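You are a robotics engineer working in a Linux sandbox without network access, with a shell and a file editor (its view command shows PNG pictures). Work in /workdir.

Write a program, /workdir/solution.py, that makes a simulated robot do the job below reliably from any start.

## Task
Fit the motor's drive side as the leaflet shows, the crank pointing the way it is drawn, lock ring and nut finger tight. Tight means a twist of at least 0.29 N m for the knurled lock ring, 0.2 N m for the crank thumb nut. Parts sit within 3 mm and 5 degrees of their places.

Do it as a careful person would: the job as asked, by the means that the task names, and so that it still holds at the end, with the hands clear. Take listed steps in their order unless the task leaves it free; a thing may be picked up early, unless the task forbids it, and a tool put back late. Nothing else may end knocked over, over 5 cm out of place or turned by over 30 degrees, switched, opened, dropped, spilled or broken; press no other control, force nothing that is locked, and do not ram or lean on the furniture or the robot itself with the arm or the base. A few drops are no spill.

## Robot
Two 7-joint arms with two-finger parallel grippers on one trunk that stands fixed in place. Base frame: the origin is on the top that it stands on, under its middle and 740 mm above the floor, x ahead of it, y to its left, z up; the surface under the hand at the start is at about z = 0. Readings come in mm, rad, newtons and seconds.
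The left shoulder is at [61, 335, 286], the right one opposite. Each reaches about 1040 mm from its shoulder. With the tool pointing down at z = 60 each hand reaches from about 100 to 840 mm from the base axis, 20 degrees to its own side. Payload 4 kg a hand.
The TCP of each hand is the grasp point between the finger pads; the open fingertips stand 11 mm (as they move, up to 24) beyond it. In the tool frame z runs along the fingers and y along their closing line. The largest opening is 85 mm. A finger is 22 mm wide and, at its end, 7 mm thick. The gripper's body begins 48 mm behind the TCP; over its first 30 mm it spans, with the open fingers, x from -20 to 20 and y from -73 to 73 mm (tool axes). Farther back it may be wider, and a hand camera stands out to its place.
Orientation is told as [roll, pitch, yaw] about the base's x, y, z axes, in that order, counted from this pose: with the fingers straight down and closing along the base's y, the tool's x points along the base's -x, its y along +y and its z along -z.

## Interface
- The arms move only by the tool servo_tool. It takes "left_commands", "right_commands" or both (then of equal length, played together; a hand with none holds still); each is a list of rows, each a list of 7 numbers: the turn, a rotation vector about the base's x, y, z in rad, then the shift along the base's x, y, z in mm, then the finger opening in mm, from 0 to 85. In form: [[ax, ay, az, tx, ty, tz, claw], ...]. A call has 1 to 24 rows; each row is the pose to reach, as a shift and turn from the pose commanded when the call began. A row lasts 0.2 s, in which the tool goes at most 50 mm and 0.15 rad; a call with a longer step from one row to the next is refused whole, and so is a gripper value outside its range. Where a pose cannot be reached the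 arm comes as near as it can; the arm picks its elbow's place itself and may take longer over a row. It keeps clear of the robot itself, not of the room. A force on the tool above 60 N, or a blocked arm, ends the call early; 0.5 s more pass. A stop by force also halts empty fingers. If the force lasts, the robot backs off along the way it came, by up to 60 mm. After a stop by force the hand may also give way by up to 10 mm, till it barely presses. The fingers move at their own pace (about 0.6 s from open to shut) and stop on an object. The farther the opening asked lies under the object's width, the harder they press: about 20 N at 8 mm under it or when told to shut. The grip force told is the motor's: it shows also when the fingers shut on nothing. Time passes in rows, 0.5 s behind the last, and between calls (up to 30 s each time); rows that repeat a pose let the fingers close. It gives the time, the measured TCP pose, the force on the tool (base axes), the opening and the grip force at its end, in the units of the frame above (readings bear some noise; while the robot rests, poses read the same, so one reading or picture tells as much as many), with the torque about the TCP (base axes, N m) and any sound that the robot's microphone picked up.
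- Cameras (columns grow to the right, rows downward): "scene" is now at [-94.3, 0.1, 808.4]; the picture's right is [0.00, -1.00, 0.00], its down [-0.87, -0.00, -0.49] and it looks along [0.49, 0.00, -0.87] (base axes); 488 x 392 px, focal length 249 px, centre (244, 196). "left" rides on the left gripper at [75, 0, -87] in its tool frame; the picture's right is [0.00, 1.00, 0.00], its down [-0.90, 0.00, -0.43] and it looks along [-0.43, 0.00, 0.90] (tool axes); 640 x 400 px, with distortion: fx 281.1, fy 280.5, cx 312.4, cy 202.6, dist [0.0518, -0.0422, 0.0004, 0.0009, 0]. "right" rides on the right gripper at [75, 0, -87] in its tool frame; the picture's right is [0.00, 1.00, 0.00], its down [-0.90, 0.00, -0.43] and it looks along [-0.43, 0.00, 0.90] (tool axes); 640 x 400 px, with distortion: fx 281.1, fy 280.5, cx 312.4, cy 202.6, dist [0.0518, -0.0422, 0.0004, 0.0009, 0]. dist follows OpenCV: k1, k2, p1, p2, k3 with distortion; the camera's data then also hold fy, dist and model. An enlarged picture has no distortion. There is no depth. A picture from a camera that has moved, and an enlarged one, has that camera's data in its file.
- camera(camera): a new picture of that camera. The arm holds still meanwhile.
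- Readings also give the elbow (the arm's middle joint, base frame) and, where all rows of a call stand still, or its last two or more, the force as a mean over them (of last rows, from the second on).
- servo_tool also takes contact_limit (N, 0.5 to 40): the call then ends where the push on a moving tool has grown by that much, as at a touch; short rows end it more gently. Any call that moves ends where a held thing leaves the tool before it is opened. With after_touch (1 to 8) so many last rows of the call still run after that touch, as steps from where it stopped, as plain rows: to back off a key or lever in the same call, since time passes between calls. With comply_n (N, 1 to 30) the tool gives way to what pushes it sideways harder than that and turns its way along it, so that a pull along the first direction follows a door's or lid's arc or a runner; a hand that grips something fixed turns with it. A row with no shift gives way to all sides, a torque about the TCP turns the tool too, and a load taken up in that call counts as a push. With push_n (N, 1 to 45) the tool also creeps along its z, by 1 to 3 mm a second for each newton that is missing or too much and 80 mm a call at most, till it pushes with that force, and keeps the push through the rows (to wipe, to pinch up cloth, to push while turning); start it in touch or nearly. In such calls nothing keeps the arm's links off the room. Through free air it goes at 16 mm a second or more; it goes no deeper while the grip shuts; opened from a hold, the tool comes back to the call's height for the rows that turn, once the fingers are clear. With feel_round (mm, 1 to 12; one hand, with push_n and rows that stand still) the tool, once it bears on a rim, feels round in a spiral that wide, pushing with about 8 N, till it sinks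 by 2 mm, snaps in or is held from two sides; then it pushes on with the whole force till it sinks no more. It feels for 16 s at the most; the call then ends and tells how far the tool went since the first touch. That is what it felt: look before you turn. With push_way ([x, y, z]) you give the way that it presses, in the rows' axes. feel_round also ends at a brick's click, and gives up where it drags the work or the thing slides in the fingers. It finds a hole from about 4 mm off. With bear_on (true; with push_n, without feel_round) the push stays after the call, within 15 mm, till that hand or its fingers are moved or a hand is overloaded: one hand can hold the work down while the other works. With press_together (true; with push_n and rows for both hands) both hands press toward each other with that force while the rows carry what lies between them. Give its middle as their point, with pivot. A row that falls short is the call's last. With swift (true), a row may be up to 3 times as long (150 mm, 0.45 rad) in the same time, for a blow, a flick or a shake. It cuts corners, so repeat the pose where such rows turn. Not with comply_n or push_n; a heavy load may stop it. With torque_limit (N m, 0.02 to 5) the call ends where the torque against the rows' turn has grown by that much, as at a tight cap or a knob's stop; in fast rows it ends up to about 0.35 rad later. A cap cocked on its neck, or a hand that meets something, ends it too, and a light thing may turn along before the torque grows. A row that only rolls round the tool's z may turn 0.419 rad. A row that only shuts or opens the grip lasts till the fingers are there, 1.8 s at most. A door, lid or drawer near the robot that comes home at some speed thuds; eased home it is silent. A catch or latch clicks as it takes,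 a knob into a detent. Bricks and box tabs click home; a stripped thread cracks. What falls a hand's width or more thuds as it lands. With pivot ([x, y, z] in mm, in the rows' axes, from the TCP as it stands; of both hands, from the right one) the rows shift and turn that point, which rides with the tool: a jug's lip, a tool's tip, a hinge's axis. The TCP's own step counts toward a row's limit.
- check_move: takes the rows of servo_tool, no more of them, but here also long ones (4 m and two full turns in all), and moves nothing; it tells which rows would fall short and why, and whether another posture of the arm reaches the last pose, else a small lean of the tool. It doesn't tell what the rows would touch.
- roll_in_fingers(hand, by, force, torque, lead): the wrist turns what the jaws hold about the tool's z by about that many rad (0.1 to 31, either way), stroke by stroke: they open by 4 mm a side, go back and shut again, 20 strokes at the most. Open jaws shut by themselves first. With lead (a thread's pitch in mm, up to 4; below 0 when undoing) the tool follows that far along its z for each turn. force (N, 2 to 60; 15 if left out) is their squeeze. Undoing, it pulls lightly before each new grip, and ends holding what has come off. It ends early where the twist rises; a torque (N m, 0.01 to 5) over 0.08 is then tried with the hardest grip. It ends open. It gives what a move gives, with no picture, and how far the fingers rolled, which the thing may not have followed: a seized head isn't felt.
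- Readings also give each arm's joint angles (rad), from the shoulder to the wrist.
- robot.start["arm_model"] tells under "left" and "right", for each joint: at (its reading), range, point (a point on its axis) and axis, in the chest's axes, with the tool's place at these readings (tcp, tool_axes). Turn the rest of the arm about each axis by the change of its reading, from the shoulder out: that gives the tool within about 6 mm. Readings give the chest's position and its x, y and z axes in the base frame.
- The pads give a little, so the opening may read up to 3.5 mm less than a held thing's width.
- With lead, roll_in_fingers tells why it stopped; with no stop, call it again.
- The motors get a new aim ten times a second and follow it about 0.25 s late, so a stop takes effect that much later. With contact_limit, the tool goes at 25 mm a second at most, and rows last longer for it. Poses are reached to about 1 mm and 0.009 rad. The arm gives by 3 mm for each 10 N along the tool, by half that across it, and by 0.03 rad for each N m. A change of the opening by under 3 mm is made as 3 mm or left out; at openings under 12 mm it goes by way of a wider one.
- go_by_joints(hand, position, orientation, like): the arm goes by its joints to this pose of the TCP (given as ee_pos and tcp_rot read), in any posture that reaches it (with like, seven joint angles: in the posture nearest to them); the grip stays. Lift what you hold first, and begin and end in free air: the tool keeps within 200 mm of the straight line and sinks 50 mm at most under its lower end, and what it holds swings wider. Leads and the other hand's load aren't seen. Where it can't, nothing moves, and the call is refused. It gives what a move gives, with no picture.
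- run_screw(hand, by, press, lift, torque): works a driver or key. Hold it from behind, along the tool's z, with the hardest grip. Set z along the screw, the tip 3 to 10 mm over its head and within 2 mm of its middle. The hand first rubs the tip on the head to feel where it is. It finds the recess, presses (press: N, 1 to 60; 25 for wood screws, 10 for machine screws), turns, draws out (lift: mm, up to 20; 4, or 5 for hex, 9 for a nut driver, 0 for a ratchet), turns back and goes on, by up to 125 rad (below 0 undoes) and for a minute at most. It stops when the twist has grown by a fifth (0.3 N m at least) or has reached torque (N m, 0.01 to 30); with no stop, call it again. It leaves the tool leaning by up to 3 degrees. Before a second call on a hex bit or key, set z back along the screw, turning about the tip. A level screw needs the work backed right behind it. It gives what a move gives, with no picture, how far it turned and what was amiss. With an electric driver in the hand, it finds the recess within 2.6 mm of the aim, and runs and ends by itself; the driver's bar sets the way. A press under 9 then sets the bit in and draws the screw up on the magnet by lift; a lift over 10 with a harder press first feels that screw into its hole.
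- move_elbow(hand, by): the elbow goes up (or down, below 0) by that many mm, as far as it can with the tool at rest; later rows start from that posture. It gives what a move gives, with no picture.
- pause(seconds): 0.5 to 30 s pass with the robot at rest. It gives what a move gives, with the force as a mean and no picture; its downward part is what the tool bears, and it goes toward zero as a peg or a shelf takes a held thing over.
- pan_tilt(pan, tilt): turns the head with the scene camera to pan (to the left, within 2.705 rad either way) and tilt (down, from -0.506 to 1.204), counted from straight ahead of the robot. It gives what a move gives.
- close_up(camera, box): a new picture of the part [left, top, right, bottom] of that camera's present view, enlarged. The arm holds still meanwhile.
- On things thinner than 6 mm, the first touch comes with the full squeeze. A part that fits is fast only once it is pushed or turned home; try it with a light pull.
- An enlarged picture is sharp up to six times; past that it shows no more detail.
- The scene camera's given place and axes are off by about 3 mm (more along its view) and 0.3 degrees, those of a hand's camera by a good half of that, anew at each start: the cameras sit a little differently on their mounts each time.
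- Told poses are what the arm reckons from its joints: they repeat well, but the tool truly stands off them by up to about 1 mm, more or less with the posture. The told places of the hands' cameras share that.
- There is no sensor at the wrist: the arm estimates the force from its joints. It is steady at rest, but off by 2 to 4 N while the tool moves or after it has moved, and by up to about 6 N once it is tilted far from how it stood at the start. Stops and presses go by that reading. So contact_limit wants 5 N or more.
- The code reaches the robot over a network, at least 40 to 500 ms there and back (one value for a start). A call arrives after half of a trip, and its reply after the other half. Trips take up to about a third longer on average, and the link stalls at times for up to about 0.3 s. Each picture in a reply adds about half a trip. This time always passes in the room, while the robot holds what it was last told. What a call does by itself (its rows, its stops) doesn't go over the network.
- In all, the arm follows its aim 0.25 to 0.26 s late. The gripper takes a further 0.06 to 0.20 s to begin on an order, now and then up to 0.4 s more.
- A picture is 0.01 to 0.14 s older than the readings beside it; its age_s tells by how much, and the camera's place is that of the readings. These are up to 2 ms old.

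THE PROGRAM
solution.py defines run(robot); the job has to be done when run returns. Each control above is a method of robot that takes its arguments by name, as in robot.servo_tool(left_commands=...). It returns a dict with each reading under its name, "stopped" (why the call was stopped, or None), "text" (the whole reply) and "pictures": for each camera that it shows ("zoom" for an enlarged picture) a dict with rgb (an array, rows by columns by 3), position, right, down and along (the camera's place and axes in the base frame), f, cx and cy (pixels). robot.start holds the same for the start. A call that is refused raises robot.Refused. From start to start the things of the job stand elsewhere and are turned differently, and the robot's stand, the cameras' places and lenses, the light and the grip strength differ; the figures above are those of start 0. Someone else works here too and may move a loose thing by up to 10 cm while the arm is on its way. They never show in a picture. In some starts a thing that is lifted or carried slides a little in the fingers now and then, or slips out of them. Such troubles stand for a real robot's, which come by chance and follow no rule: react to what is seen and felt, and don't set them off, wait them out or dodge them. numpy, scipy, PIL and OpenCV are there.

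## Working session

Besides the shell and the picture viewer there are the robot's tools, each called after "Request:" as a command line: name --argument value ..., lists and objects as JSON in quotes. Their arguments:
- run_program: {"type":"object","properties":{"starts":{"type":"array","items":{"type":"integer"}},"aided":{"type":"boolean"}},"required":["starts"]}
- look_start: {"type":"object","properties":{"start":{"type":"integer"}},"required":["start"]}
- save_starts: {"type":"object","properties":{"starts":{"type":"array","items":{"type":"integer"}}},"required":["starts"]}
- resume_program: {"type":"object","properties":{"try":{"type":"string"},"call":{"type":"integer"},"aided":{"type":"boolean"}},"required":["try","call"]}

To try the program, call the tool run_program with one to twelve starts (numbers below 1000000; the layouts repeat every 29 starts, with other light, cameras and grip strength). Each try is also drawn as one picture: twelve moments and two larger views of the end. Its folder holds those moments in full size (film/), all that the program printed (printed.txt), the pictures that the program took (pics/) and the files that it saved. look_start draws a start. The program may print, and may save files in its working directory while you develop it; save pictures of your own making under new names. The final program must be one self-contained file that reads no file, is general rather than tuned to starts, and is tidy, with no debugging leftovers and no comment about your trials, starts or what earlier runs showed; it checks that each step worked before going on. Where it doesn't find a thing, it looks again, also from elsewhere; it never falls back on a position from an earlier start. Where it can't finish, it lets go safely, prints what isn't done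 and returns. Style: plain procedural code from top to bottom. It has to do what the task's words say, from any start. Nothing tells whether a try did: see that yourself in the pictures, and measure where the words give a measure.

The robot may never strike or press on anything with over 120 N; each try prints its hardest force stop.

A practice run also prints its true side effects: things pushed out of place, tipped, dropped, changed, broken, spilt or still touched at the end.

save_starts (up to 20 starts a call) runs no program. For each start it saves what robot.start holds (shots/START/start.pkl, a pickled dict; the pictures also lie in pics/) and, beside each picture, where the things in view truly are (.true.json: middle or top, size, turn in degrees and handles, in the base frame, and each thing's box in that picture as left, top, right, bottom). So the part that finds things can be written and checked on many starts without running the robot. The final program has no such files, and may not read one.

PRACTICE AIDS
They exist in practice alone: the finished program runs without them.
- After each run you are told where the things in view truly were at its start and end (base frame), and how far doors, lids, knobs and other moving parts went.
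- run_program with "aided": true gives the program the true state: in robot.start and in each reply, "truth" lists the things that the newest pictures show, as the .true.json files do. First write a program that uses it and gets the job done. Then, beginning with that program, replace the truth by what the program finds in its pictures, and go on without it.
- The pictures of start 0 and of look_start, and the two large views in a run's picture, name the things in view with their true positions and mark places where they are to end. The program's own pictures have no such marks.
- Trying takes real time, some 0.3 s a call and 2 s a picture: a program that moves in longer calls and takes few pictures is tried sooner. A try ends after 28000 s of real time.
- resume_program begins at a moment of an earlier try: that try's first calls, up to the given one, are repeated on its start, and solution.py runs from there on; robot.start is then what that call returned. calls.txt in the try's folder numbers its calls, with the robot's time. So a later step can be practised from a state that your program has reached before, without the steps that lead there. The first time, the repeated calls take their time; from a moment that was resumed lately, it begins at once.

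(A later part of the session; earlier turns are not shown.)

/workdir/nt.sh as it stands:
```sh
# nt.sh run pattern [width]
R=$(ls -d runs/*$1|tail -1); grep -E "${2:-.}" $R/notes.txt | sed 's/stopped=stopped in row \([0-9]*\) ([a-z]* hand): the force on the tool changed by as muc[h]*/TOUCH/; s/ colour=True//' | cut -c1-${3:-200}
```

Request:
run_program --starts '[0,33,13,3,34,39,9,16,11,12]' --aided true

```text
start 0: the program ran to its end; ended at 904 s after 296 calls; force stops 0; side effects: none; picture: runs/029_start0/film.png
truly, at the start (base frame, mm): dust seal middle [134.0, 231.0, 5.0], turned -19.0 degrees; chainring spacer middle [285.0, -140.0, 14.0], turned -90.0 degrees; dished chainring middle [400.0, 279.0, 21.0], turned 87.0 degrees; chain guard middle [361.0, -331.0, 20.0], turned 120.0 degrees; spindle bush middle [165.0, -300.0, 5.0], turned 49.0 degrees; short crank middle [275.0, 151.0, 18.0], turned -90.0 degrees; knurled lock ring middle [127.0, -134.0, 6.0], turned -114.0 degrees; crank thumb nut middle [251.0, -9.0, 16.0], turned -114.0 degrees; cradled motor middle [405.0, -5.0, 113.0], turned -90.0 degrees; drive kit board middle [375.0, -10.0, 5.0], turned -90.0 degrees; motor leaflet middle [625.0, 256.0, 133.0], turned -90.0 degrees
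truly, at the end (base frame, mm): dust seal middle [404.0, -35.0, 131.0], turned -9.0 degrees; chainring spacer middle [404.0, -35.0, 140.0], turned -83.0 degrees; dished chainring middle [405.0, -35.0, 143.0], turned 89.0 degrees; chain guard middle [405.0, -35.0, 154.0], turned 149.0 degrees; spindle bush middle [405.0, -35.0, 182.0], turned -41.0 degrees; short crank middle [402.0, -109.0, 196.0], turned -92.0 degrees; knurled lock ring middle [405.0, -35.0, 171.0], turned -131.0 degrees; crank thumb nut middle [405.0, -35.0, 212.0], turned -151.0 degrees; cradled motor middle [405.0, -5.0, 113.0], turned -90.0 degrees; drive kit board middle [375.0, -10.0, 5.0], turned -90.0 degrees; motor leaflet middle [625.0, 256.0, 133.0], turned -90.0 degrees
CRASH  yaw_of
    level = turn(*-swing_to(frame[:3, 2])) @ frame
                            ~~~~~^^^^^^^
TypeError: 'NoneType' object is not subscriptable

END fitted 8 t 903 real 2056 cpu 49

start 33: the program ran to its end; ended at 675 s after 245 calls; force stops 0; side effects: none; picture: runs/029_start33/film.png
truly, at the start (base frame, mm): dust seal middle [158.0, 290.0, 5.0], turned -106.0 degrees; chainring spacer middle [164.0, -164.0, 5.0], turned -112.0 degrees; dished chainring middle [415.0, 307.0, 21.0], turned -106.0 degrees; chain guard middle [460.0, -327.0, 20.0], turned -97.0 degrees; spindle bush middle [278.0, -378.0, 10.0], turned -69.0 degrees; short crank middle [199.0, 181.0, 15.0], turned 180.0 degrees; knurled lock ring middle [289.0, -161.0, 15.0], turned 140.0 degrees; crank thumb nut middle [161.0, -73.0, 7.0], turned 78.0 degrees; cradled motor middle [405.0, -5.0, 113.0], turned -90.0 degrees; motor leaflet middle [632.0, 250.0, 133.0], turned -90.0 degrees; drive kit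 board middle [375.0, -10.0, 5.0], turned -90.0 degrees
truly, at the end (base frame, mm): dished chainring middle [405.0, -35.0, 143.0], turned -90.0 degrees; chain guard middle [405.0, -35.0, 154.0], turned -30.0 degrees; short crank middle [401.0, -108.0, 196.0], turned -93.0 degrees; knurled lock ring middle [405.0, -35.0, 171.0], turned 120.0 degrees; crank thumb nut middle [405.0, -35.0, 212.0], turned 27.0 degrees; cradled motor middle [405.0, -5.0, 113.0], turned -90.0 degrees; drive kit board middle [375.0, -10.0, 5.0], turned -90.0 degrees; motor leaflet middle [632.0, 250.0, 133.0], turned -90.0 degrees
CRASH  yaw_of
    level = turn(*-swing_to(frame[:3, 2])) @ frame
                            ~~~~~^^^^^^^
TypeError: 'NoneType' object is not subscriptable

END fitted 8 t 675 real 1710 cpu 28

start 13: the program ran to its end; ended at 471 s after 224 calls; force stops 0; side effects: none; picture: runs/029_start13/film.png
truly, at the start (base frame, mm): dust seal middle [229.0, 338.0, 10.0], turned 92.0 degrees; chainring spacer middle [251.0, -140.0, 14.0], turned -113.0 degrees; dished chainring middle [431.0, 303.0, 21.0], turned 90.0 degrees; chain guard middle [432.0, -257.0, 20.0], turned -90.0 degrees; spindle bush middle [237.0, -338.0, 12.0], turned -88.0 degrees; short crank middle [226.0, 177.0, 17.0], turned -146.0 degrees; knurled lock ring middle [232.0, -223.0, 12.0], turned -91.0 degrees; crank thumb nut middle [233.0, -47.0, 12.0], turned -135.0 degrees; cradled motor middle [405.0, -5.0, 113.0], turned -90.0 degrees; motor leaflet middle [625.0, 260.0, 133.0], turned -90.0 degrees; drive kit board middle [375.0, -10.0, 5.0], turned -90.0 degrees
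truly, at the end (base frame, mm): dust seal middle [405.0, -35.0, 131.0], turned -171.0 degrees; chainring spacer middle [405.0, -35.0, 140.0], turned -113.0 degrees; dished chainring middle [405.0, -35.0, 143.0], turned 30.0 degrees; chain guard middle [405.0, -35.0, 154.0], turned -30.0 degrees; spindle bush middle [236.0, -338.0, 12.0], turned -88.0 degrees; short crank middle [226.0, 177.0, 17.0], turned -146.0 degrees; knurled lock ring middle [405.0, -35.0, 171.0], turned -178.0 degrees; crank thumb nut middle [232.0, -47.0, 11.0], turned -136.0 degrees; drive kit board middle [375.0, -10.0, 5.0], turned -90.0 degrees; cradled motor middle [405.0, -5.0, 113.0], turned -90.0 degrees; motor leaflet middle [625.0, 260.0, 133.0], turned -90.0 degrees
END fitted 5 t 471 real 1093 cpu 44

start 3: the program ran to its end; ended at 39 s after 24 calls; force stops 0; side effects: none; picture: runs/029_start3/film.png
truly, at the start (base frame, mm): dust seal middle [207.0, 568.0, 5.0], turned -169.0 degrees; chainring spacer middle [286.0, 146.0, 14.0], turned 134.0 degrees; dished chainring middle [415.0, 425.0, 21.0], turned -78.0 degrees; chain guard middle [430.0, -119.0, 20.0], turned 145.0 degrees; short crank middle [275.0, 351.0, 18.0], turned -90.0 degrees; knurled lock ring middle [152.0, 110.0, 6.0], turned 27.0 degrees; crank thumb nut middle [220.0, 326.0, 7.0], turned -13.0 degrees; cradled motor middle [405.0, 194.0, 113.0], turned -90.0 degrees; drive kit board middle [375.0, 190.0, 5.0], turned -90.0 degrees; motor leaflet middle [632.0, 445.0, 133.0], turned -91.0 degrees
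truly, at the end (base frame, mm): dust seal middle [207.0, 568.0, 5.0], turned -169.0 degrees; chainring spacer middle [286.0, 146.0, 14.0], turned 134.0 degrees; dished chainring middle [415.0, 425.0, 21.0], turned -78.0 degrees; chain guard middle [430.0, -119.0, 20.0], turned 145.0 degrees; spindle bush middle [143.0, -164.0, 5.0], turned 132.0 degrees; short crank middle [275.0, 351.0, 18.0], turned -90.0 degrees; knurled lock ring middle [152.0, 110.0, 6.0], turned 27.0 degrees; crank thumb nut middle [220.0, 326.0, 7.0], turned -13.0 degrees; motor leaflet middle [632.0, 445.0, 133.0], turned -91.0 degrees; cradled motor middle [405.0, 194.0, 113.0], turned -90.0 degrees
CRASH ght arm was stopped: stopped in row 18 (right hand): the arm was blocked (upper arm on something outside); the commanded pose is now the measured one

END fitted 0 t 39 real 68 cpu 3

start 34: the program ran to its end; ended at 199 s after 151 calls; force stops 0; side effects: none; picture: runs/029_start34/film.png
truly, at the start (base frame, mm): dust seal middle [285.0, 290.0, 14.0], turned -90.0 degrees; chainring spacer middle [295.0, 16.0, 14.0], turned 94.0 degrees; dished chainring middle [415.0, 225.0, 21.0], turned -78.0 degrees; chain guard middle [438.0, -277.0, 20.0], turned -71.0 degrees; spindle bush middle [233.0, -308.0, 10.0], turned -58.0 degrees; short crank middle [275.0, 151.0, 18.0], turned -90.0 degrees; knurled lock ring middle [95.0, -91.0, 6.0], turned 104.0 degrees; crank thumb nut middle [231.0, 8.0, 11.0], turned 79.0 degrees; motor leaflet middle [625.0, 260.0, 133.0], turned -90.0 degrees; cradled motor middle [405.0, -6.0, 113.0], turned -90.0 degrees; drive kit board middle [375.0, -10.0, 5.0], turned -90.0 degrees
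truly, at the end (base frame, mm): dust seal middle [401.0, -31.0, 169.0], turned 133.0 degrees; chainring spacer middle [295.0, 16.0, 14.0], turned 94.0 degrees; dished chainring middle [415.0, 225.0, 21.0], turned -78.0 degrees; chain guard middle [438.0, -277.0, 20.0], turned -71.0 degrees; spindle bush middle [233.0, -308.0, 10.0], turned -58.0 degrees; short crank middle [275.0, 151.0, 18.0], turned -90.0 degrees; knurled lock ring middle [95.0, -91.0, 6.0], turned 104.0 degrees; crank thumb nut middle [231.0, 8.0, 11.0], turned 79.0 degrees; motor leaflet middle [625.0, 260.0, 133.0], turned -90.0 degrees; cradled motor middle [405.0, -6.0, 113.0], turned -90.0 degrees
END fitted 0 t 198 real 427 cpu 31

start 39: the program ran to its end; ended at 762 s after 285 calls; force stops 0; side effects: none; picture: runs/029_start39/film.png
truly, at the start (base frame, mm): dust seal middle [237.0, 327.0, 13.0], turned 6.0 degrees; chainring spacer middle [271.0, -119.0, 14.0], turned 87.0 degrees; dished chainring middle [400.0, 270.0, 21.0], turned 180.0 degrees; chain guard middle [415.0, -245.0, 20.0], turned -107.0 degrees; short crank middle [211.0, 137.0, 16.0], turned -176.0 degrees; knurled lock ring middle [252.0, -210.0, 15.0], turned 162.0 degrees; crank thumb nut middle [241.0, 31.0, 16.0], turned 133.0 degrees; motor leaflet middle [625.0, 260.0, 133.0], turned -90.0 degrees; cradled motor middle [405.0, -5.0, 113.0], turned -90.0 degrees; drive kit board middle [375.0, -10.0, 5.0], turned -90.0 degrees
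truly, at the end (base frame, mm): dust seal middle [405.0, -34.0, 131.0], turned 78.0 degrees; chainring spacer middle [404.0, -35.0, 140.0], turned 85.0 degrees; dished chainring middle [405.0, -35.0, 143.0], turned 150.0 degrees; chain guard middle [405.0, -35.0, 154.0], turned -90.0 degrees; short crank middle [402.0, -109.0, 196.0], turned -92.0 degrees; knurled lock ring middle [405.0, -35.0, 171.0], turned 143.0 degrees; crank thumb nut middle [405.0, -35.0, 212.0], turned 74.0 degrees; cradled motor middle [405.0, -5.0, 113.0], turned -90.0 degrees; drive kit board middle [375.0, -10.0, 5.0], turned -90.0 degrees; motor leaflet middle [625.0, 260.0, 133.0], turned -90.0 degrees
CRASH  yaw_of
    level = turn(*-swing_to(frame[:3, 2])) @ frame
                            ~~~~~^^^^^^^
TypeError: 'NoneType' object is not subscriptable

END fitted 8 t 761 real 1740 cpu 41

start 9: the program ran to its end; ended at 182 s after 134 calls; force stops 0; side effects: none; picture: runs/029_start9/film.png
truly, at the start (base frame, mm): dust seal middle [177.0, 342.0, 14.0], turned 2.0 degrees; chainring spacer middle [118.0, -22.0, 9.0], turned 113.0 degrees; dished chainring middle [315.0, 325.0, 21.0], turned -78.0 degrees; chain guard middle [343.0, -177.0, 20.0], turned 79.0 degrees; spindle bush middle [185.0, -172.0, 14.0], turned -74.0 degrees; short crank middle [175.0, 127.0, 18.0], turned -94.0 degrees; knurled lock ring middle [188.0, -109.0, 15.0], turned 76.0 degrees; crank thumb nut middle [94.0, -114.0, 7.0], turned -158.0 degrees; cradled motor middle [305.0, 94.0, 113.0], turned -90.0 degrees; motor leaflet middle [528.0, 354.0, 133.0], turned -89.0 degrees; drive kit board middle [275.0, 90.0, 5.0], turned -90.0 degrees
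truly, at the end (base frame, mm): dust seal middle [307.0, 71.0, 169.0], turned -86.0 degrees; chainring spacer middle [118.0, -22.0, 9.0], turned 113.0 degrees; dished chainring middle [315.0, 325.0, 21.0], turned -78.0 degrees; chain guard middle [315.0, -164.0, 20.0], turned 79.0 degrees; spindle bush middle [185.0, -172.0, 14.0], turned -74.0 degrees; short crank middle [175.0, 127.0, 18.0], turned -95.0 degrees; knurled lock ring middle [188.0, -109.0, 15.0], turned 76.0 degrees; crank thumb nut middle [94.0, -114.0, 7.0], turned -158.0 degrees; motor leaflet middle [528.0, 354.0, 133.0], turned -89.0 degrees; cradled motor middle [305.0, 94.0, 113.0], turned -90.0 degrees
END fitted 0 t 182 real 366 cpu 23

start 16: the program ran to its end; ended at 189 s after 131 calls; force stops 0; side effects: none; picture: runs/029_start16/film.png
truly, at the start (base frame, mm): dust seal middle [149.0, 266.0, 5.0], turned -56.0 degrees; chainring spacer middle [148.0, -169.0, 5.0], turned -172.0 degrees; dished chainring middle [415.0, 125.0, 21.0], turned -78.0 degrees; chain guard middle [476.0, -425.0, 19.0], turned -28.0 degrees; spindle bush middle [266.0, -446.0, 14.0], turned 39.0 degrees; short crank middle [292.0, -10.0, 18.0], turned 89.0 degrees; knurled lock ring middle [249.0, -319.0, 15.0], turned -152.0 degrees; crank thumb nut middle [224.0, -53.0, 7.0], turned 21.0 degrees; motor leaflet middle [624.0, 170.0, 133.0], turned -90.0 degrees; cradled motor middle [405.0, -105.0, 113.0], turned -90.0 degrees; drive kit board middle [375.0, -110.0, 5.0], turned -90.0 degrees
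truly, at the end (base frame, mm): dust seal middle [406.0, -137.0, 160.0], turned 34.0 degrees; chainring spacer middle [148.0, -169.0, 5.0], turned -172.0 degrees; dished chainring middle [415.0, 125.0, 21.0], turned -78.0 degrees; chain guard middle [476.0, -425.0, 19.0], turned -28.0 degrees; spindle bush middle [266.0, -446.0, 14.0], turned 39.0 degrees; short crank middle [292.0, -10.0, 18.0], turned 89.0 degrees; knurled lock ring middle [249.0, -319.0, 15.0], turned -152.0 degrees; crank thumb nut middle [224.0, -53.0, 7.0], turned 21.0 degrees; motor leaflet middle [624.0, 170.0, 133.0], turned -90.0 degrees
END fitted 0 t 189 real 386 cpu 24

start 11: the program ran to its end; ended at 276 s after 174 calls; force stops 0; side effects: none; picture: runs/029_start11/film.png
truly, at the start (base frame, mm): dust seal middle [258.0, 314.0, 10.0], turned 139.0 degrees; chainring spacer middle [224.0, -81.0, 14.0], turned -104.0 degrees; dished chainring middle [365.0, 175.0, 21.0], turned -78.0 degrees; chain guard middle [431.0, -359.0, 20.0], turned 27.0 degrees; spindle bush middle [216.0, -349.0, 14.0], turned -32.0 degrees; short crank middle [117.0, 145.0, 14.0], turned 165.0 degrees; knurled lock ring middle [172.0, -271.0, 11.0], turned -95.0 degrees; crank thumb nut middle [97.0, -158.0, 7.0], turned -161.0 degrees; cradled motor middle [355.0, -55.0, 113.0], turned -90.0 degrees; motor leaflet middle [579.0, 145.0, 133.0], turned -90.0 degrees; drive kit board middle [325.0, -60.0, 5.0], turned -90.0 degrees
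truly, at the end (base frame, mm): dust seal middle [355.0, -85.0, 131.0], turned 51.0 degrees; chainring spacer middle [355.0, -84.0, 140.0], turned -135.0 degrees; dished chainring middle [355.0, -85.0, 143.0], turned -90.0 degrees; chain guard middle [355.0, -85.0, 154.0], turned 30.0 degrees; spindle bush middle [216.0, -349.0, 14.0], turned -32.0 degrees; short crank middle [117.0, 145.0, 14.0], turned 165.0 degrees; knurled lock ring middle [172.0, -271.0, 11.0], turned -95.0 degrees; crank thumb nut middle [97.0, -158.0, 7.0], turned -161.0 degrees; drive kit board middle [325.0, -60.0, 5.0], turned -90.0 degrees; cradled motor middle [355.0, -55.0, 113.0], turned -90.0 degrees; motor leaflet middle [579.0, 145.0, 133.0], turned -90.0 degrees
END fitted 4 t 276 real 561 cpu 36

start 12: the program ran to its end; ended at 734 s after 299 calls; force stops 0; side effects: none; picture: runs/029_start12/film.png
truly, at the start (base frame, mm): dust seal middle [229.0, 382.0, 14.0], turned -81.0 degrees; chainring spacer middle [164.0, 22.0, 5.0], turned 7.0 degrees; dished chainring middle [365.0, 275.0, 21.0], turned -78.0 degrees; chain guard middle [394.0, -199.0, 20.0], turned -107.0 degrees; short crank middle [162.0, 172.0, 9.0], turned -88.0 degrees; knurled lock ring middle [233.0, -56.0, 15.0], turned -67.0 degrees; crank thumb nut middle [91.0, -58.0, 7.0], turned 10.0 degrees; motor leaflet middle [575.0, 310.0, 133.0], turned -90.0 degrees; cradled motor middle [355.0, 44.0, 113.0], turned -90.0 degrees; drive kit board middle [325.0, 40.0, 5.0], turned -90.0 degrees
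truly, at the end (base frame, mm): dust seal middle [355.0, 15.0, 131.0], turned 142.0 degrees; dished chainring middle [355.0, 15.0, 143.0], turned -90.0 degrees; chain guard middle [355.0, 15.0, 154.0], turned -90.0 degrees; short crank middle [354.0, -59.0, 196.0], turned -91.0 degrees; knurled lock ring middle [355.0, 15.0, 171.0], turned -82.0 degrees; crank thumb nut middle [355.0, 15.0, 212.0], turned -58.0 degrees; motor leaflet middle [575.0, 310.0, 133.0], turned -90.0 degrees; cradled motor middle [355.0, 45.0, 113.0], turned -90.0 degrees
END fitted 8 t 734 real 1709 cpu 32
```

```bash
cd /workdir; for s in 0 39; do sh nt.sh 029_start$s "roll|  crank|spindle crank|spindle nut" 400 | sed 's/\[[^]]*\] tilt([^)]*) yaw [-0-9.]*//; s/ err.*//' | tail -11| cut -c1-300; done; for s in 34 9 16; do echo == $s; sh nt.sh 029_start$s "." 180 | grep -B7 -m1 TROUBLE; done
```

```text
521 #45 roll  stopped=None more={'fingers rolled': 9.425, 'strokes': 6} 
564 #45 roll  stopped=the grip shut on nothing more={'fingers rolled': 3.264, 'strokes': 3} 
668 #61 on spindle crank  0.61 home=0.44  | true [404.0, -109.0, 192.0] t4 y-90.0
760 #66 roll  stopped=None more={'fingers rolled': 17.279, 'strokes': 6} 
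760 #67   crank   | true [404.0, -109.0, 192.0] t4 y-90.0
824 #67 roll  stopped=None more={'fingers rolled': 13.439, 'strokes': 5} 
824 #68   crank   | true [405.0, -109.0, 192.0] t3 y-90.0
893 #68 roll  stopped=it turns too hard, or the strokes slip, at about 0.23 N m more={'fingers rolled': 9.547, 'strokes': 6} 
893 #69   crank   | true [402.0, -109.0, 196.0] t0 y-92.0
898 #70 on spindle nut  0.69 home=0.55  | true [405.0, -35.0, 212.0] t0 y-151.0
903 #71 on spindle crank  0.32 home=0.34  | true [402.0, -109.0, 196.0] t0 y-92.0
351 #42 roll  stopped=None more={'fingers rolled': 17.104, 'strokes': 6} 
419 #42 roll  stopped=the twist at the wrist rose to the torque asked for more={'fingers rolled': 9.529, 'strokes': 6} 
521 #60 on spindle crank  0.57 home=0.33  | true [405.0, -109.0, 192.0] t4 y-90.0
610 #65 roll  stopped=None more={'fingers rolled': 17.104, 'strokes': 6} 
610 #66   crank   | true [405.0, -109.0, 192.0] t4 y-90.0
674 #66 roll  stopped=None more={'fingers rolled': 13.439, 'strokes': 5} 
674 #67   crank   | true [405.0, -109.0, 192.0] t4 y-90.0
752 #67 roll  stopped=it turns too hard, or the strokes slip, at about 0.27 N m more={'fingers rolled': 9.547, 'strokes': 8} 
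752 #68   crank   | true [402.0, -109.0, 196.0] t0 y-92.0
757 #69 on spindle nut  0.65 home=0.52  | true [405.0, -35.0, 212.0] t0 y74.0
761 #70 on spindle crank None 0.00 home=0.31 
== 34
67 #9 feel_to short=6.22 TOUCH force=[-0.6, -0.7, 0.8] 
70 #9 hover left [339.5 419.7 144.5] tilt(0.0 -0.0) yaw 135.0 choices=148 best=1.77 lean=0.00 elbow=30.39 
70 #10 sight seal [339.8 421.4 0.2] tilt(-0.1 -0.3) yaw 0.0 0.82  | true [340.0, 422.0, 5.0] t0 y180.0 err [-0.2 -0.6 -0.3]
72 #10 hover left [339.8 421.4 144.5] tilt(-0.0 -0.0) yaw 135.0 choices=149 best=1.12 lean=0.00 elbow=30.13 
73 #11 sight seal [339.9 421.2 0.2] tilt(-0.3 -0.3) yaw -0.0 0.82  | true [340.0, 422.0, 5.0] t0 y180.0 err [-0.2 -0.8 -0.3]
76 #11 feel_to short=0.51 stopped= force=[-1.4, -0.2, -0.2] 
77 #11 shut opening=24.00 force=39.80 
81 #11 TROUBLE the left arm was stopped: stopped in row 10 (left hand): the held thing left the tool; the commanded pose is now the measured one 
== 9
85 #9 hover left [249.9 -60.1 153.5] tilt(0.0 -0.0) yaw 60.0 choices=129 best=7.94 lean=0.00 elbow=117.50 
85 #10 sight seal [250.9 -60.6 9.0] tilt(-0.0 -0.4) yaw 0.0 0.81  | true [250.0, -60.0, 14.0] t0 y-132.0 err [ 0.9 -0.6 -0.5]
87 #10 hover left [250.9 -60.5 153.5] tilt(-0.0 -0.0) yaw 75.0 choices=129 best=6.16 lean=0.00 elbow=106.86 
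88 #11 sight seal [251.2 -60.3 9.3] tilt(-0.4 -0.2) yaw -0.0 0.82  | true [250.0, -60.0, 14.0] t0 y-132.0 err [ 1.2 -0.2 -0.2]
91 #11 feel_to short=1.00 stopped= force=[-0.1, -3.4, -0.1] 
93 #11 shut opening=24.40 force=29.90 
99 #11 feel_to short=0.74 stopped= force=[-1.5, 0.6, -0.9] 
100 #11 TROUBLE the seal slipped out 
== 16
75 #9 hover left [340.4 299.4 144.5] tilt(0.0 -0.0) yaw -135.0 choices=211 best=2.25 lean=0.00 elbow=-82.50 
75 #10 sight seal [339.5 299.2 0.4] tilt(-0.3 -0.1) yaw 0.0 0.78  | true [341.0, 300.0, 5.0] t0 y35.0 err [-1.5 -0.8 -0.1]
77 #10 hover left [339.4 299.1 144.5] tilt(-0.0 0.0) yaw -135.0 choices=213 best=0.90 lean=0.00 elbow=-82.07 
78 #11 sight seal [339.8 299.0 0.1] tilt(0.1 -0.3) yaw 0.0 0.79  | true [341.0, 300.0, 5.0] t0 y35.0 err [-1.2 -1.  -0.4]
81 #11 feel_to short=0.66 stopped= force=[0.3, 1.3, 1.0] 
82 #11 shut opening=24.00 force=40.70 
92 #11 feel_to short=0.56 stopped=stopped in row 3 (left hand): the held thing left the tool; the comman force=[-2.8, 0.4, -0.5] 
94 #11 TROUBLE the seal slipped out 
```

```bash
cd /workdir && ls && wc -l src/*.py && cat mk.sh && cat src/s1_base.py src/s0_parts.py
```

```text
__pycache__
body.py
cal.py
cal2.py
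col.py
crank.pkl
dim.json
dv.py
e1.py
ed.py
he.pkl
he.py
last.sh
lib.py
m1.py
m2.py
m3.py
mk.sh
models.py
n1.py
n2.py
n3.py
n4.py
n5.py
nt.sh
off.py
pics
q.py
resume_tail.py
rs.py
runs
sh.py
shots
solution.py
src
start0
sub.py
t1.py
t2.py
t3.py
t4.py
tab.py
tl.py
v.py
w1.py
   33 src/debug.py
   28 src/s0_parts.py
  228 src/s1_base.py
   52 src/s2_pic.py
  168 src/s3_fit.py
   90 src/s3_shape.py
  188 src/s4_plan.py
  190 src/s5_find.py
  346 src/s6_job.py
 1323 total
cd /workdir
cat src/s1_base.py src/s0_parts.py src/s2_pic.py src/s3_shape.py src/s3_fit.py src/s4_plan.py src/s5_find.py src/s6_job.py > body.py
if [ "$1" = final ]; then grep -v '^ *note(' body.py > solution.py; else cat body.py src/debug.py $1 > solution.py; fi
python3 -m py_compile solution.py && (python3 -m pyflakes solution.py 2>/dev/null; true)
import cv2
import numpy as np
from scipy.spatial.transform import Rotation

HANDS = ("left", "right")
SIDE = {"left": 1, "right": -1}
OTHER = {"left": "right", "right": "left"}
DOWN = np.diag([-1.0, 1.0, -1.0, 1.0])
UPPER_ARM, FOREARM, WRIST = 421.0, 314.0, 310.0
FINGER_HALF = 11.0

now = {}


class Trouble(Exception):
    """A step that did not work."""


# ---------------------------------------------------------------- frames

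def shift(x=0.0, y=0.0, z=0.0):
    frame = np.eye(4)
    frame[:3, 3] = x, y, z
    return frame


def turn(x=0.0, y=0.0, z=0.0):
    frame = np.eye(4)
    frame[:3, :3] = Rotation.from_rotvec([x, y, z]).as_matrix()
    return frame


def apply(frame, points):
    return np.asarray(points, float) @ frame[:3, :3].T + frame[:3, 3]


def turn_between(start, end):
    return Rotation.from_matrix(end[:3, :3] @ start[:3, :3].T).as_rotvec()


def swing_to(axis):
    """The shortest turn that takes the upright to this axis, as a rotation vector."""
    sine = np.hypot(axis[0], axis[1])
    return np.array([-axis[1], axis[0], 0.0]) * np.arctan2(sine, axis[2]) / max(sine, 1e-9)


def tilt_of(frame):
    return np.arccos(np.clip(abs(frame[2, 2]), 0, 1))


def yaw_of(frame):
    level = turn(*-swing_to(frame[:3, 2])) @ frame
    return np.arctan2(level[1, 0], level[0, 0])


def gap(one, other):
    return np.linalg.norm(one[:3, 3] - other[:3, 3])


def angle_gap(one, other):
    return np.linalg.norm(turn_between(one, other))


def wrap(angle, period=2 * np.pi):
    return (angle + period / 2) % period - period / 2


# ---------------------------------------------------------------- the arms

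def call(control, **arguments):
    reply = getattr(now["robot"], control)(**arguments)
    now.update(reply)
    return reply


def tool(hand):
    frame = shift(*now[hand + "_ee_pos"])
    frame[:3, :3] = Rotation.from_euler("xyz", now[hand + "_tcp_rot"]).as_matrix()
    return frame @ DOWN


def shoulder(hand):
    points = np.array(now["arm_model"][hand]["point"])
    return np.array([points[0, 0], points[0, 1], points[1, 2]]) + now["chest position"]


def tip_reach(opening):
    """How far the fingertips stand beyond the TCP."""
    return np.interp(opening, [10, 27, 40, 55, 70, 85], [24.2, 23.6, 22.4, 20.0, 16.1, 10.9])


def to_polar(hand, pose):
    """Wrist radius and bearing about the shoulder, TCP height, wrist roll and the tool's lean."""
    out = apply(pose, [0, 0, -WRIST]) - shoulder(hand)
    bearing = np.arctan2(out[1], out[0])
    roll = wrap(yaw_of(pose @ DOWN) - bearing - np.pi)
    return np.array([np.hypot(out[0], out[1]), bearing, pose[2, 3], roll, *swing_to(-pose[:3, 2])[:2]])


def from_polar(hand, polar):
    radius, bearing, height, roll, lean_x, lean_y = polar
    pose = turn(lean_x, lean_y) @ turn(z=roll + bearing + np.pi) @ DOWN
    wrist = shoulder(hand)[:2] + radius * np.array([np.cos(bearing), np.sin(bearing)])
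    pose[:3, 3] = *(wrist + WRIST * pose[:2, 2]), height
    return pose


def present_polar(hand):
    polar = to_polar(hand, tool(hand))
    by_joint = -SIDE[hand] * now[hand + "_joint angles"][6]
    polar[3] = by_joint + wrap(polar[3] - by_joint)
    return polar


def line(start, end, step=30.0):
    """Poses along the straight way between two poses, without the first."""
    way, spin = end[:3, 3] - start[:3, 3], turn_between(start, end)
    count = int(max(1, np.ceil(np.linalg.norm(way) / step), np.ceil(np.linalg.norm(spin) / 0.12)))
    poses = []
    for share in np.arange(1, count + 1) / count:
        pose = turn(*spin * share) @ start
        pose[:3, 3] = start[:3, 3] + way * share
        poses.append(pose)
    return poses


def arc(hand, start, end, step=35.0):
    """Poses along a way round the shoulder, on which the wrist never winds past its stop."""
    marks = [from_polar(hand, start + (end - start) * share) for share in np.linspace(0, 1, 9)]
    length, spin = max(map(gap, marks, marks[1:])), max(map(angle_gap, marks, marks[1:]))
    count = int(max(1, np.ceil(8 * length / step), np.ceil(8 * spin / 0.13)))
    return [from_polar(hand, start + (end - start) * (k + 1) / count) for k in range(count)]


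def rows_for(hand, poses):
    here, rows, last = tool(hand), [], np.zeros(3)
    for pose in poses:
        spin = turn_between(here, pose)
        last = spin if np.linalg.norm(spin - last) < np.pi else spin * (1 - 2 * np.pi / np.linalg.norm(spin))
        rows.append([*map(float, last), *map(float, pose[:3, 3] - here[:3, 3]), now["claw"][hand]])
    return rows


def in_reach(hand, poses):
    picks = np.unique(np.linspace(0, len(poses) - 1, 24).round().astype(int))
    try:
        reply = now["robot"].check_move(**{hand + "_commands": rows_for(hand, [poses[k] for k in picks])})
    except now["robot"].Refused as refusal:
        note("refused %s" % refusal)
        return False
    note("check " + str([value for key, value in reply.items() if "fall short" in key])[:300]) if any("fall short" in key for key in reply) else 0
    return not any("fall short" in key for key in reply)


def servo(hand, poses, **options):
    """One call along these poses. Tells why it was stopped, if it was."""
    return call("servo_tool", **{hand + "_commands": rows_for(hand, poses)}, **options)["stopped"]


def wall_room(point):
    """How far a point lies from the wall at the bench's right end."""
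    return SIDE_WALL - apply(np.linalg.inv(now["spindle"]), point)[0]


def follow(hand, poses):
    """Go along poses; near the wall in short stretches, between which an elbow that has wandered is raised."""
    first = True
    while poses:
        if wall_room(now[hand + "_elbow"]) < 190 and SIDE[hand] * elbow_aside(hand) > 20:
            call("move_elbow", hand=hand, by=60)
            note("elbow raised", elbow=now[hand + "_elbow"], aside=elbow_aside(hand))
        count = int(np.clip((wall_room(now[hand + "_elbow"]) - 100) / 8, 4, 20))
        batch, poses = poses[:count], poses[count:]
        stopped = servo(hand, batch if first else line(tool(hand), batch[0], 45.0)[:4] + batch[1:])
        if stopped:
            raise Trouble("the %s arm was stopped: %s" % (hand, stopped))
        if gap(tool(hand), batch[-1]) > 12:
            raise Trouble("the %s arm fell short" % hand)
        first = False


def move(hand, pose, step=30.0):
    follow(hand, line(tool(hand), pose, step))


def set_claw(hand, opening):
    now["claw"][hand] = float(opening)
    servo(hand, [tool(hand)])


def route(hand, pose, height):
    """Three legs of poses: up to a height, round to over a pose, and down to it."""
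    start, end = present_polar(hand), to_polar(hand, pose)
    high_start, high_end = start.copy(), end.copy()
    high_start[2], high_end[2] = max(start[2], height), max(end[2], height)
    return [arc(hand, a, b) if np.abs(a - b).max() > 1e-6 else []
            for a, b in ((start, high_start), (high_start, high_end), (high_end, end))]


def upright_joints(hand, pose):
    """Joint angles near which the elbow stands straight over the line from shoulder to wrist."""
    radius, bearing, _, roll = to_polar(hand, pose)[:4]
    rise = apply(pose, [0, 0, -WRIST])[2] - shoulder(hand)[2]
    span = np.hypot(radius, rise)
    bend = np.arccos(np.clip((span ** 2 - UPPER_ARM ** 2 - FOREARM ** 2) / (2 * UPPER_ARM * FOREARM), -1, 1))
    lift = np.arctan2(radius, rise) - np.arctan2(FOREARM * np.sin(bend), UPPER_ARM + FOREARM * np.cos(bend))
    return [-SIDE[hand] * bearing, lift, 0.0, bend, 0.0, np.pi - lift - bend, -SIDE[hand] * roll]


def elbow_aside(hand):
    bearing = to_polar(hand, tool(hand))[1]
    out = np.array(now[hand + "_elbow"]) - shoulder(hand)
    return out[1] * np.cos(bearing) - out[0] * np.sin(bearing)


def by_joints(hand, pose):
    try:
        call("go_by_joints", hand=hand, position=pose[:3, 3].tolist(),
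             orientation=Rotation.from_matrix((pose @ DOWN)[:3, :3]).as_euler("xyz").tolist(),
             like=[float(angle) for angle in upright_joints(hand, pose)])
    except now["robot"].Refused:
        call("move_elbow", hand=hand, by=100)


def raise_elbow(hand):
    """Bring an elbow that has wandered sideways back up, with the empty hand high."""
    if abs(elbow_aside(hand)) > 60:
        by_joints(hand, tool(hand))

BOARD_TOP, PLATE_TOP, HEX_TOP, THREAD_TOP, SHAFT_TOP, SQUARE_TOP, STUD_TOP = 9.0, 127.0, 163.0, 177.0, 187.0, 202.4, 216.0
LOOK_BACK, OVER_SPINDLE, LOWEST_OVER_STUD, SIDE_WALL = 120.0, 262.0, 170.0, 635.0
SPOKED = ("chainring", "guard")
FINDING_ORDER = ("chainring", "guard", "seal", "lock ring", "nut", "bush", "crank", "spacer")
THREADS = {"lock ring": {"pitch": 1.0, "twist": 0.29}, "nut": {"pitch": 1.25, "twist": 0.2}}

# The parts in the leaflet's order, in mm. seat: the underside's height when fitted; entry: where its close fit begins.
# face, tint: radius and colour of the top face; tilt: how far a ring may tip over an edge, 0 for parts that have a heading.
# width, opening: of the fingers in and before the grip; tips, grip top: the heights between which they may hold it.
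PARTS = {
    "seal": {"seat": 127.5, "entry": HEX_TOP, "radius": 26.0, "height": 9.0, "face": 23.7, "tint": (0.67, -0.32), "tilt": 0.4,
             "width": 24.0, "opening": 64.0, "tips": 0.8, "grip top": 9.0},
    "spacer": {"seat": 136.0, "entry": HEX_TOP, "radius": 26.0, "height": 9.0, "face": 23.7, "tint": (0.0, 0.0), "tilt": 0.4,
               "width": 52.0, "opening": 64.0, "tips": 0.8, "grip top": 9.0},
    "chainring": {"seat": 131.5, "entry": HEX_TOP - 13, "radius": 75.0, "height": 23.0, "face": 24.5, "tint": (-0.74, 0.62), "tilt": 0.0,
                  "width": 55.9, "opening": 66.0, "tips": 14.5, "grip top": 23.0},
    "guard": {"seat": 143.0, "entry": HEX_TOP - 12, "radius": 82.0, "height": 22.0, "face": 24.5, "tint": (0.0, 0.0), "tilt": 0.0,
              "width": 55.9, "opening": 66.0, "tips": 14.5, "grip top": 22.0},
    "lock ring": {"seat": 165.5, "entry": THREAD_TOP, "radius": 23.5, "height": 11.0, "face": 19.5, "tint": (1.45, -0.11), "tilt": 0.4,
                  "width": 46.4, "opening": 59.0, "tips": 1.5, "grip top": 11.0},
    "bush": {"seat": 177.0, "entry": SHAFT_TOP, "radius": 14.0, "height": 9.0, "face": 11.7, "tint": (0.27, -0.95), "tilt": 0.6,
             "width": 28.0, "opening": 41.0, "tips": 0.8, "grip top": 9.0},
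    "crank": {"seat": 186.0, "entry": SQUARE_TOP, "radius": 17.5, "length": 152.0, "height": 18.0, "face": 13.0, "tint": (0.0, 0.0), "tilt": 0.0,
              "width": 25.5, "opening": 42.0, "tips": 1.0, "grip top": 16.0},
    "nut": {"seat": 204.0, "entry": STUD_TOP, "radius": 13.5, "height": 14.0, "face": 9.0, "tint": (-0.74, 0.62), "tilt": 0.8,
            "width": 27.6, "opening": 40.0, "tips": 3.0, "grip top": 14.0},
}
```

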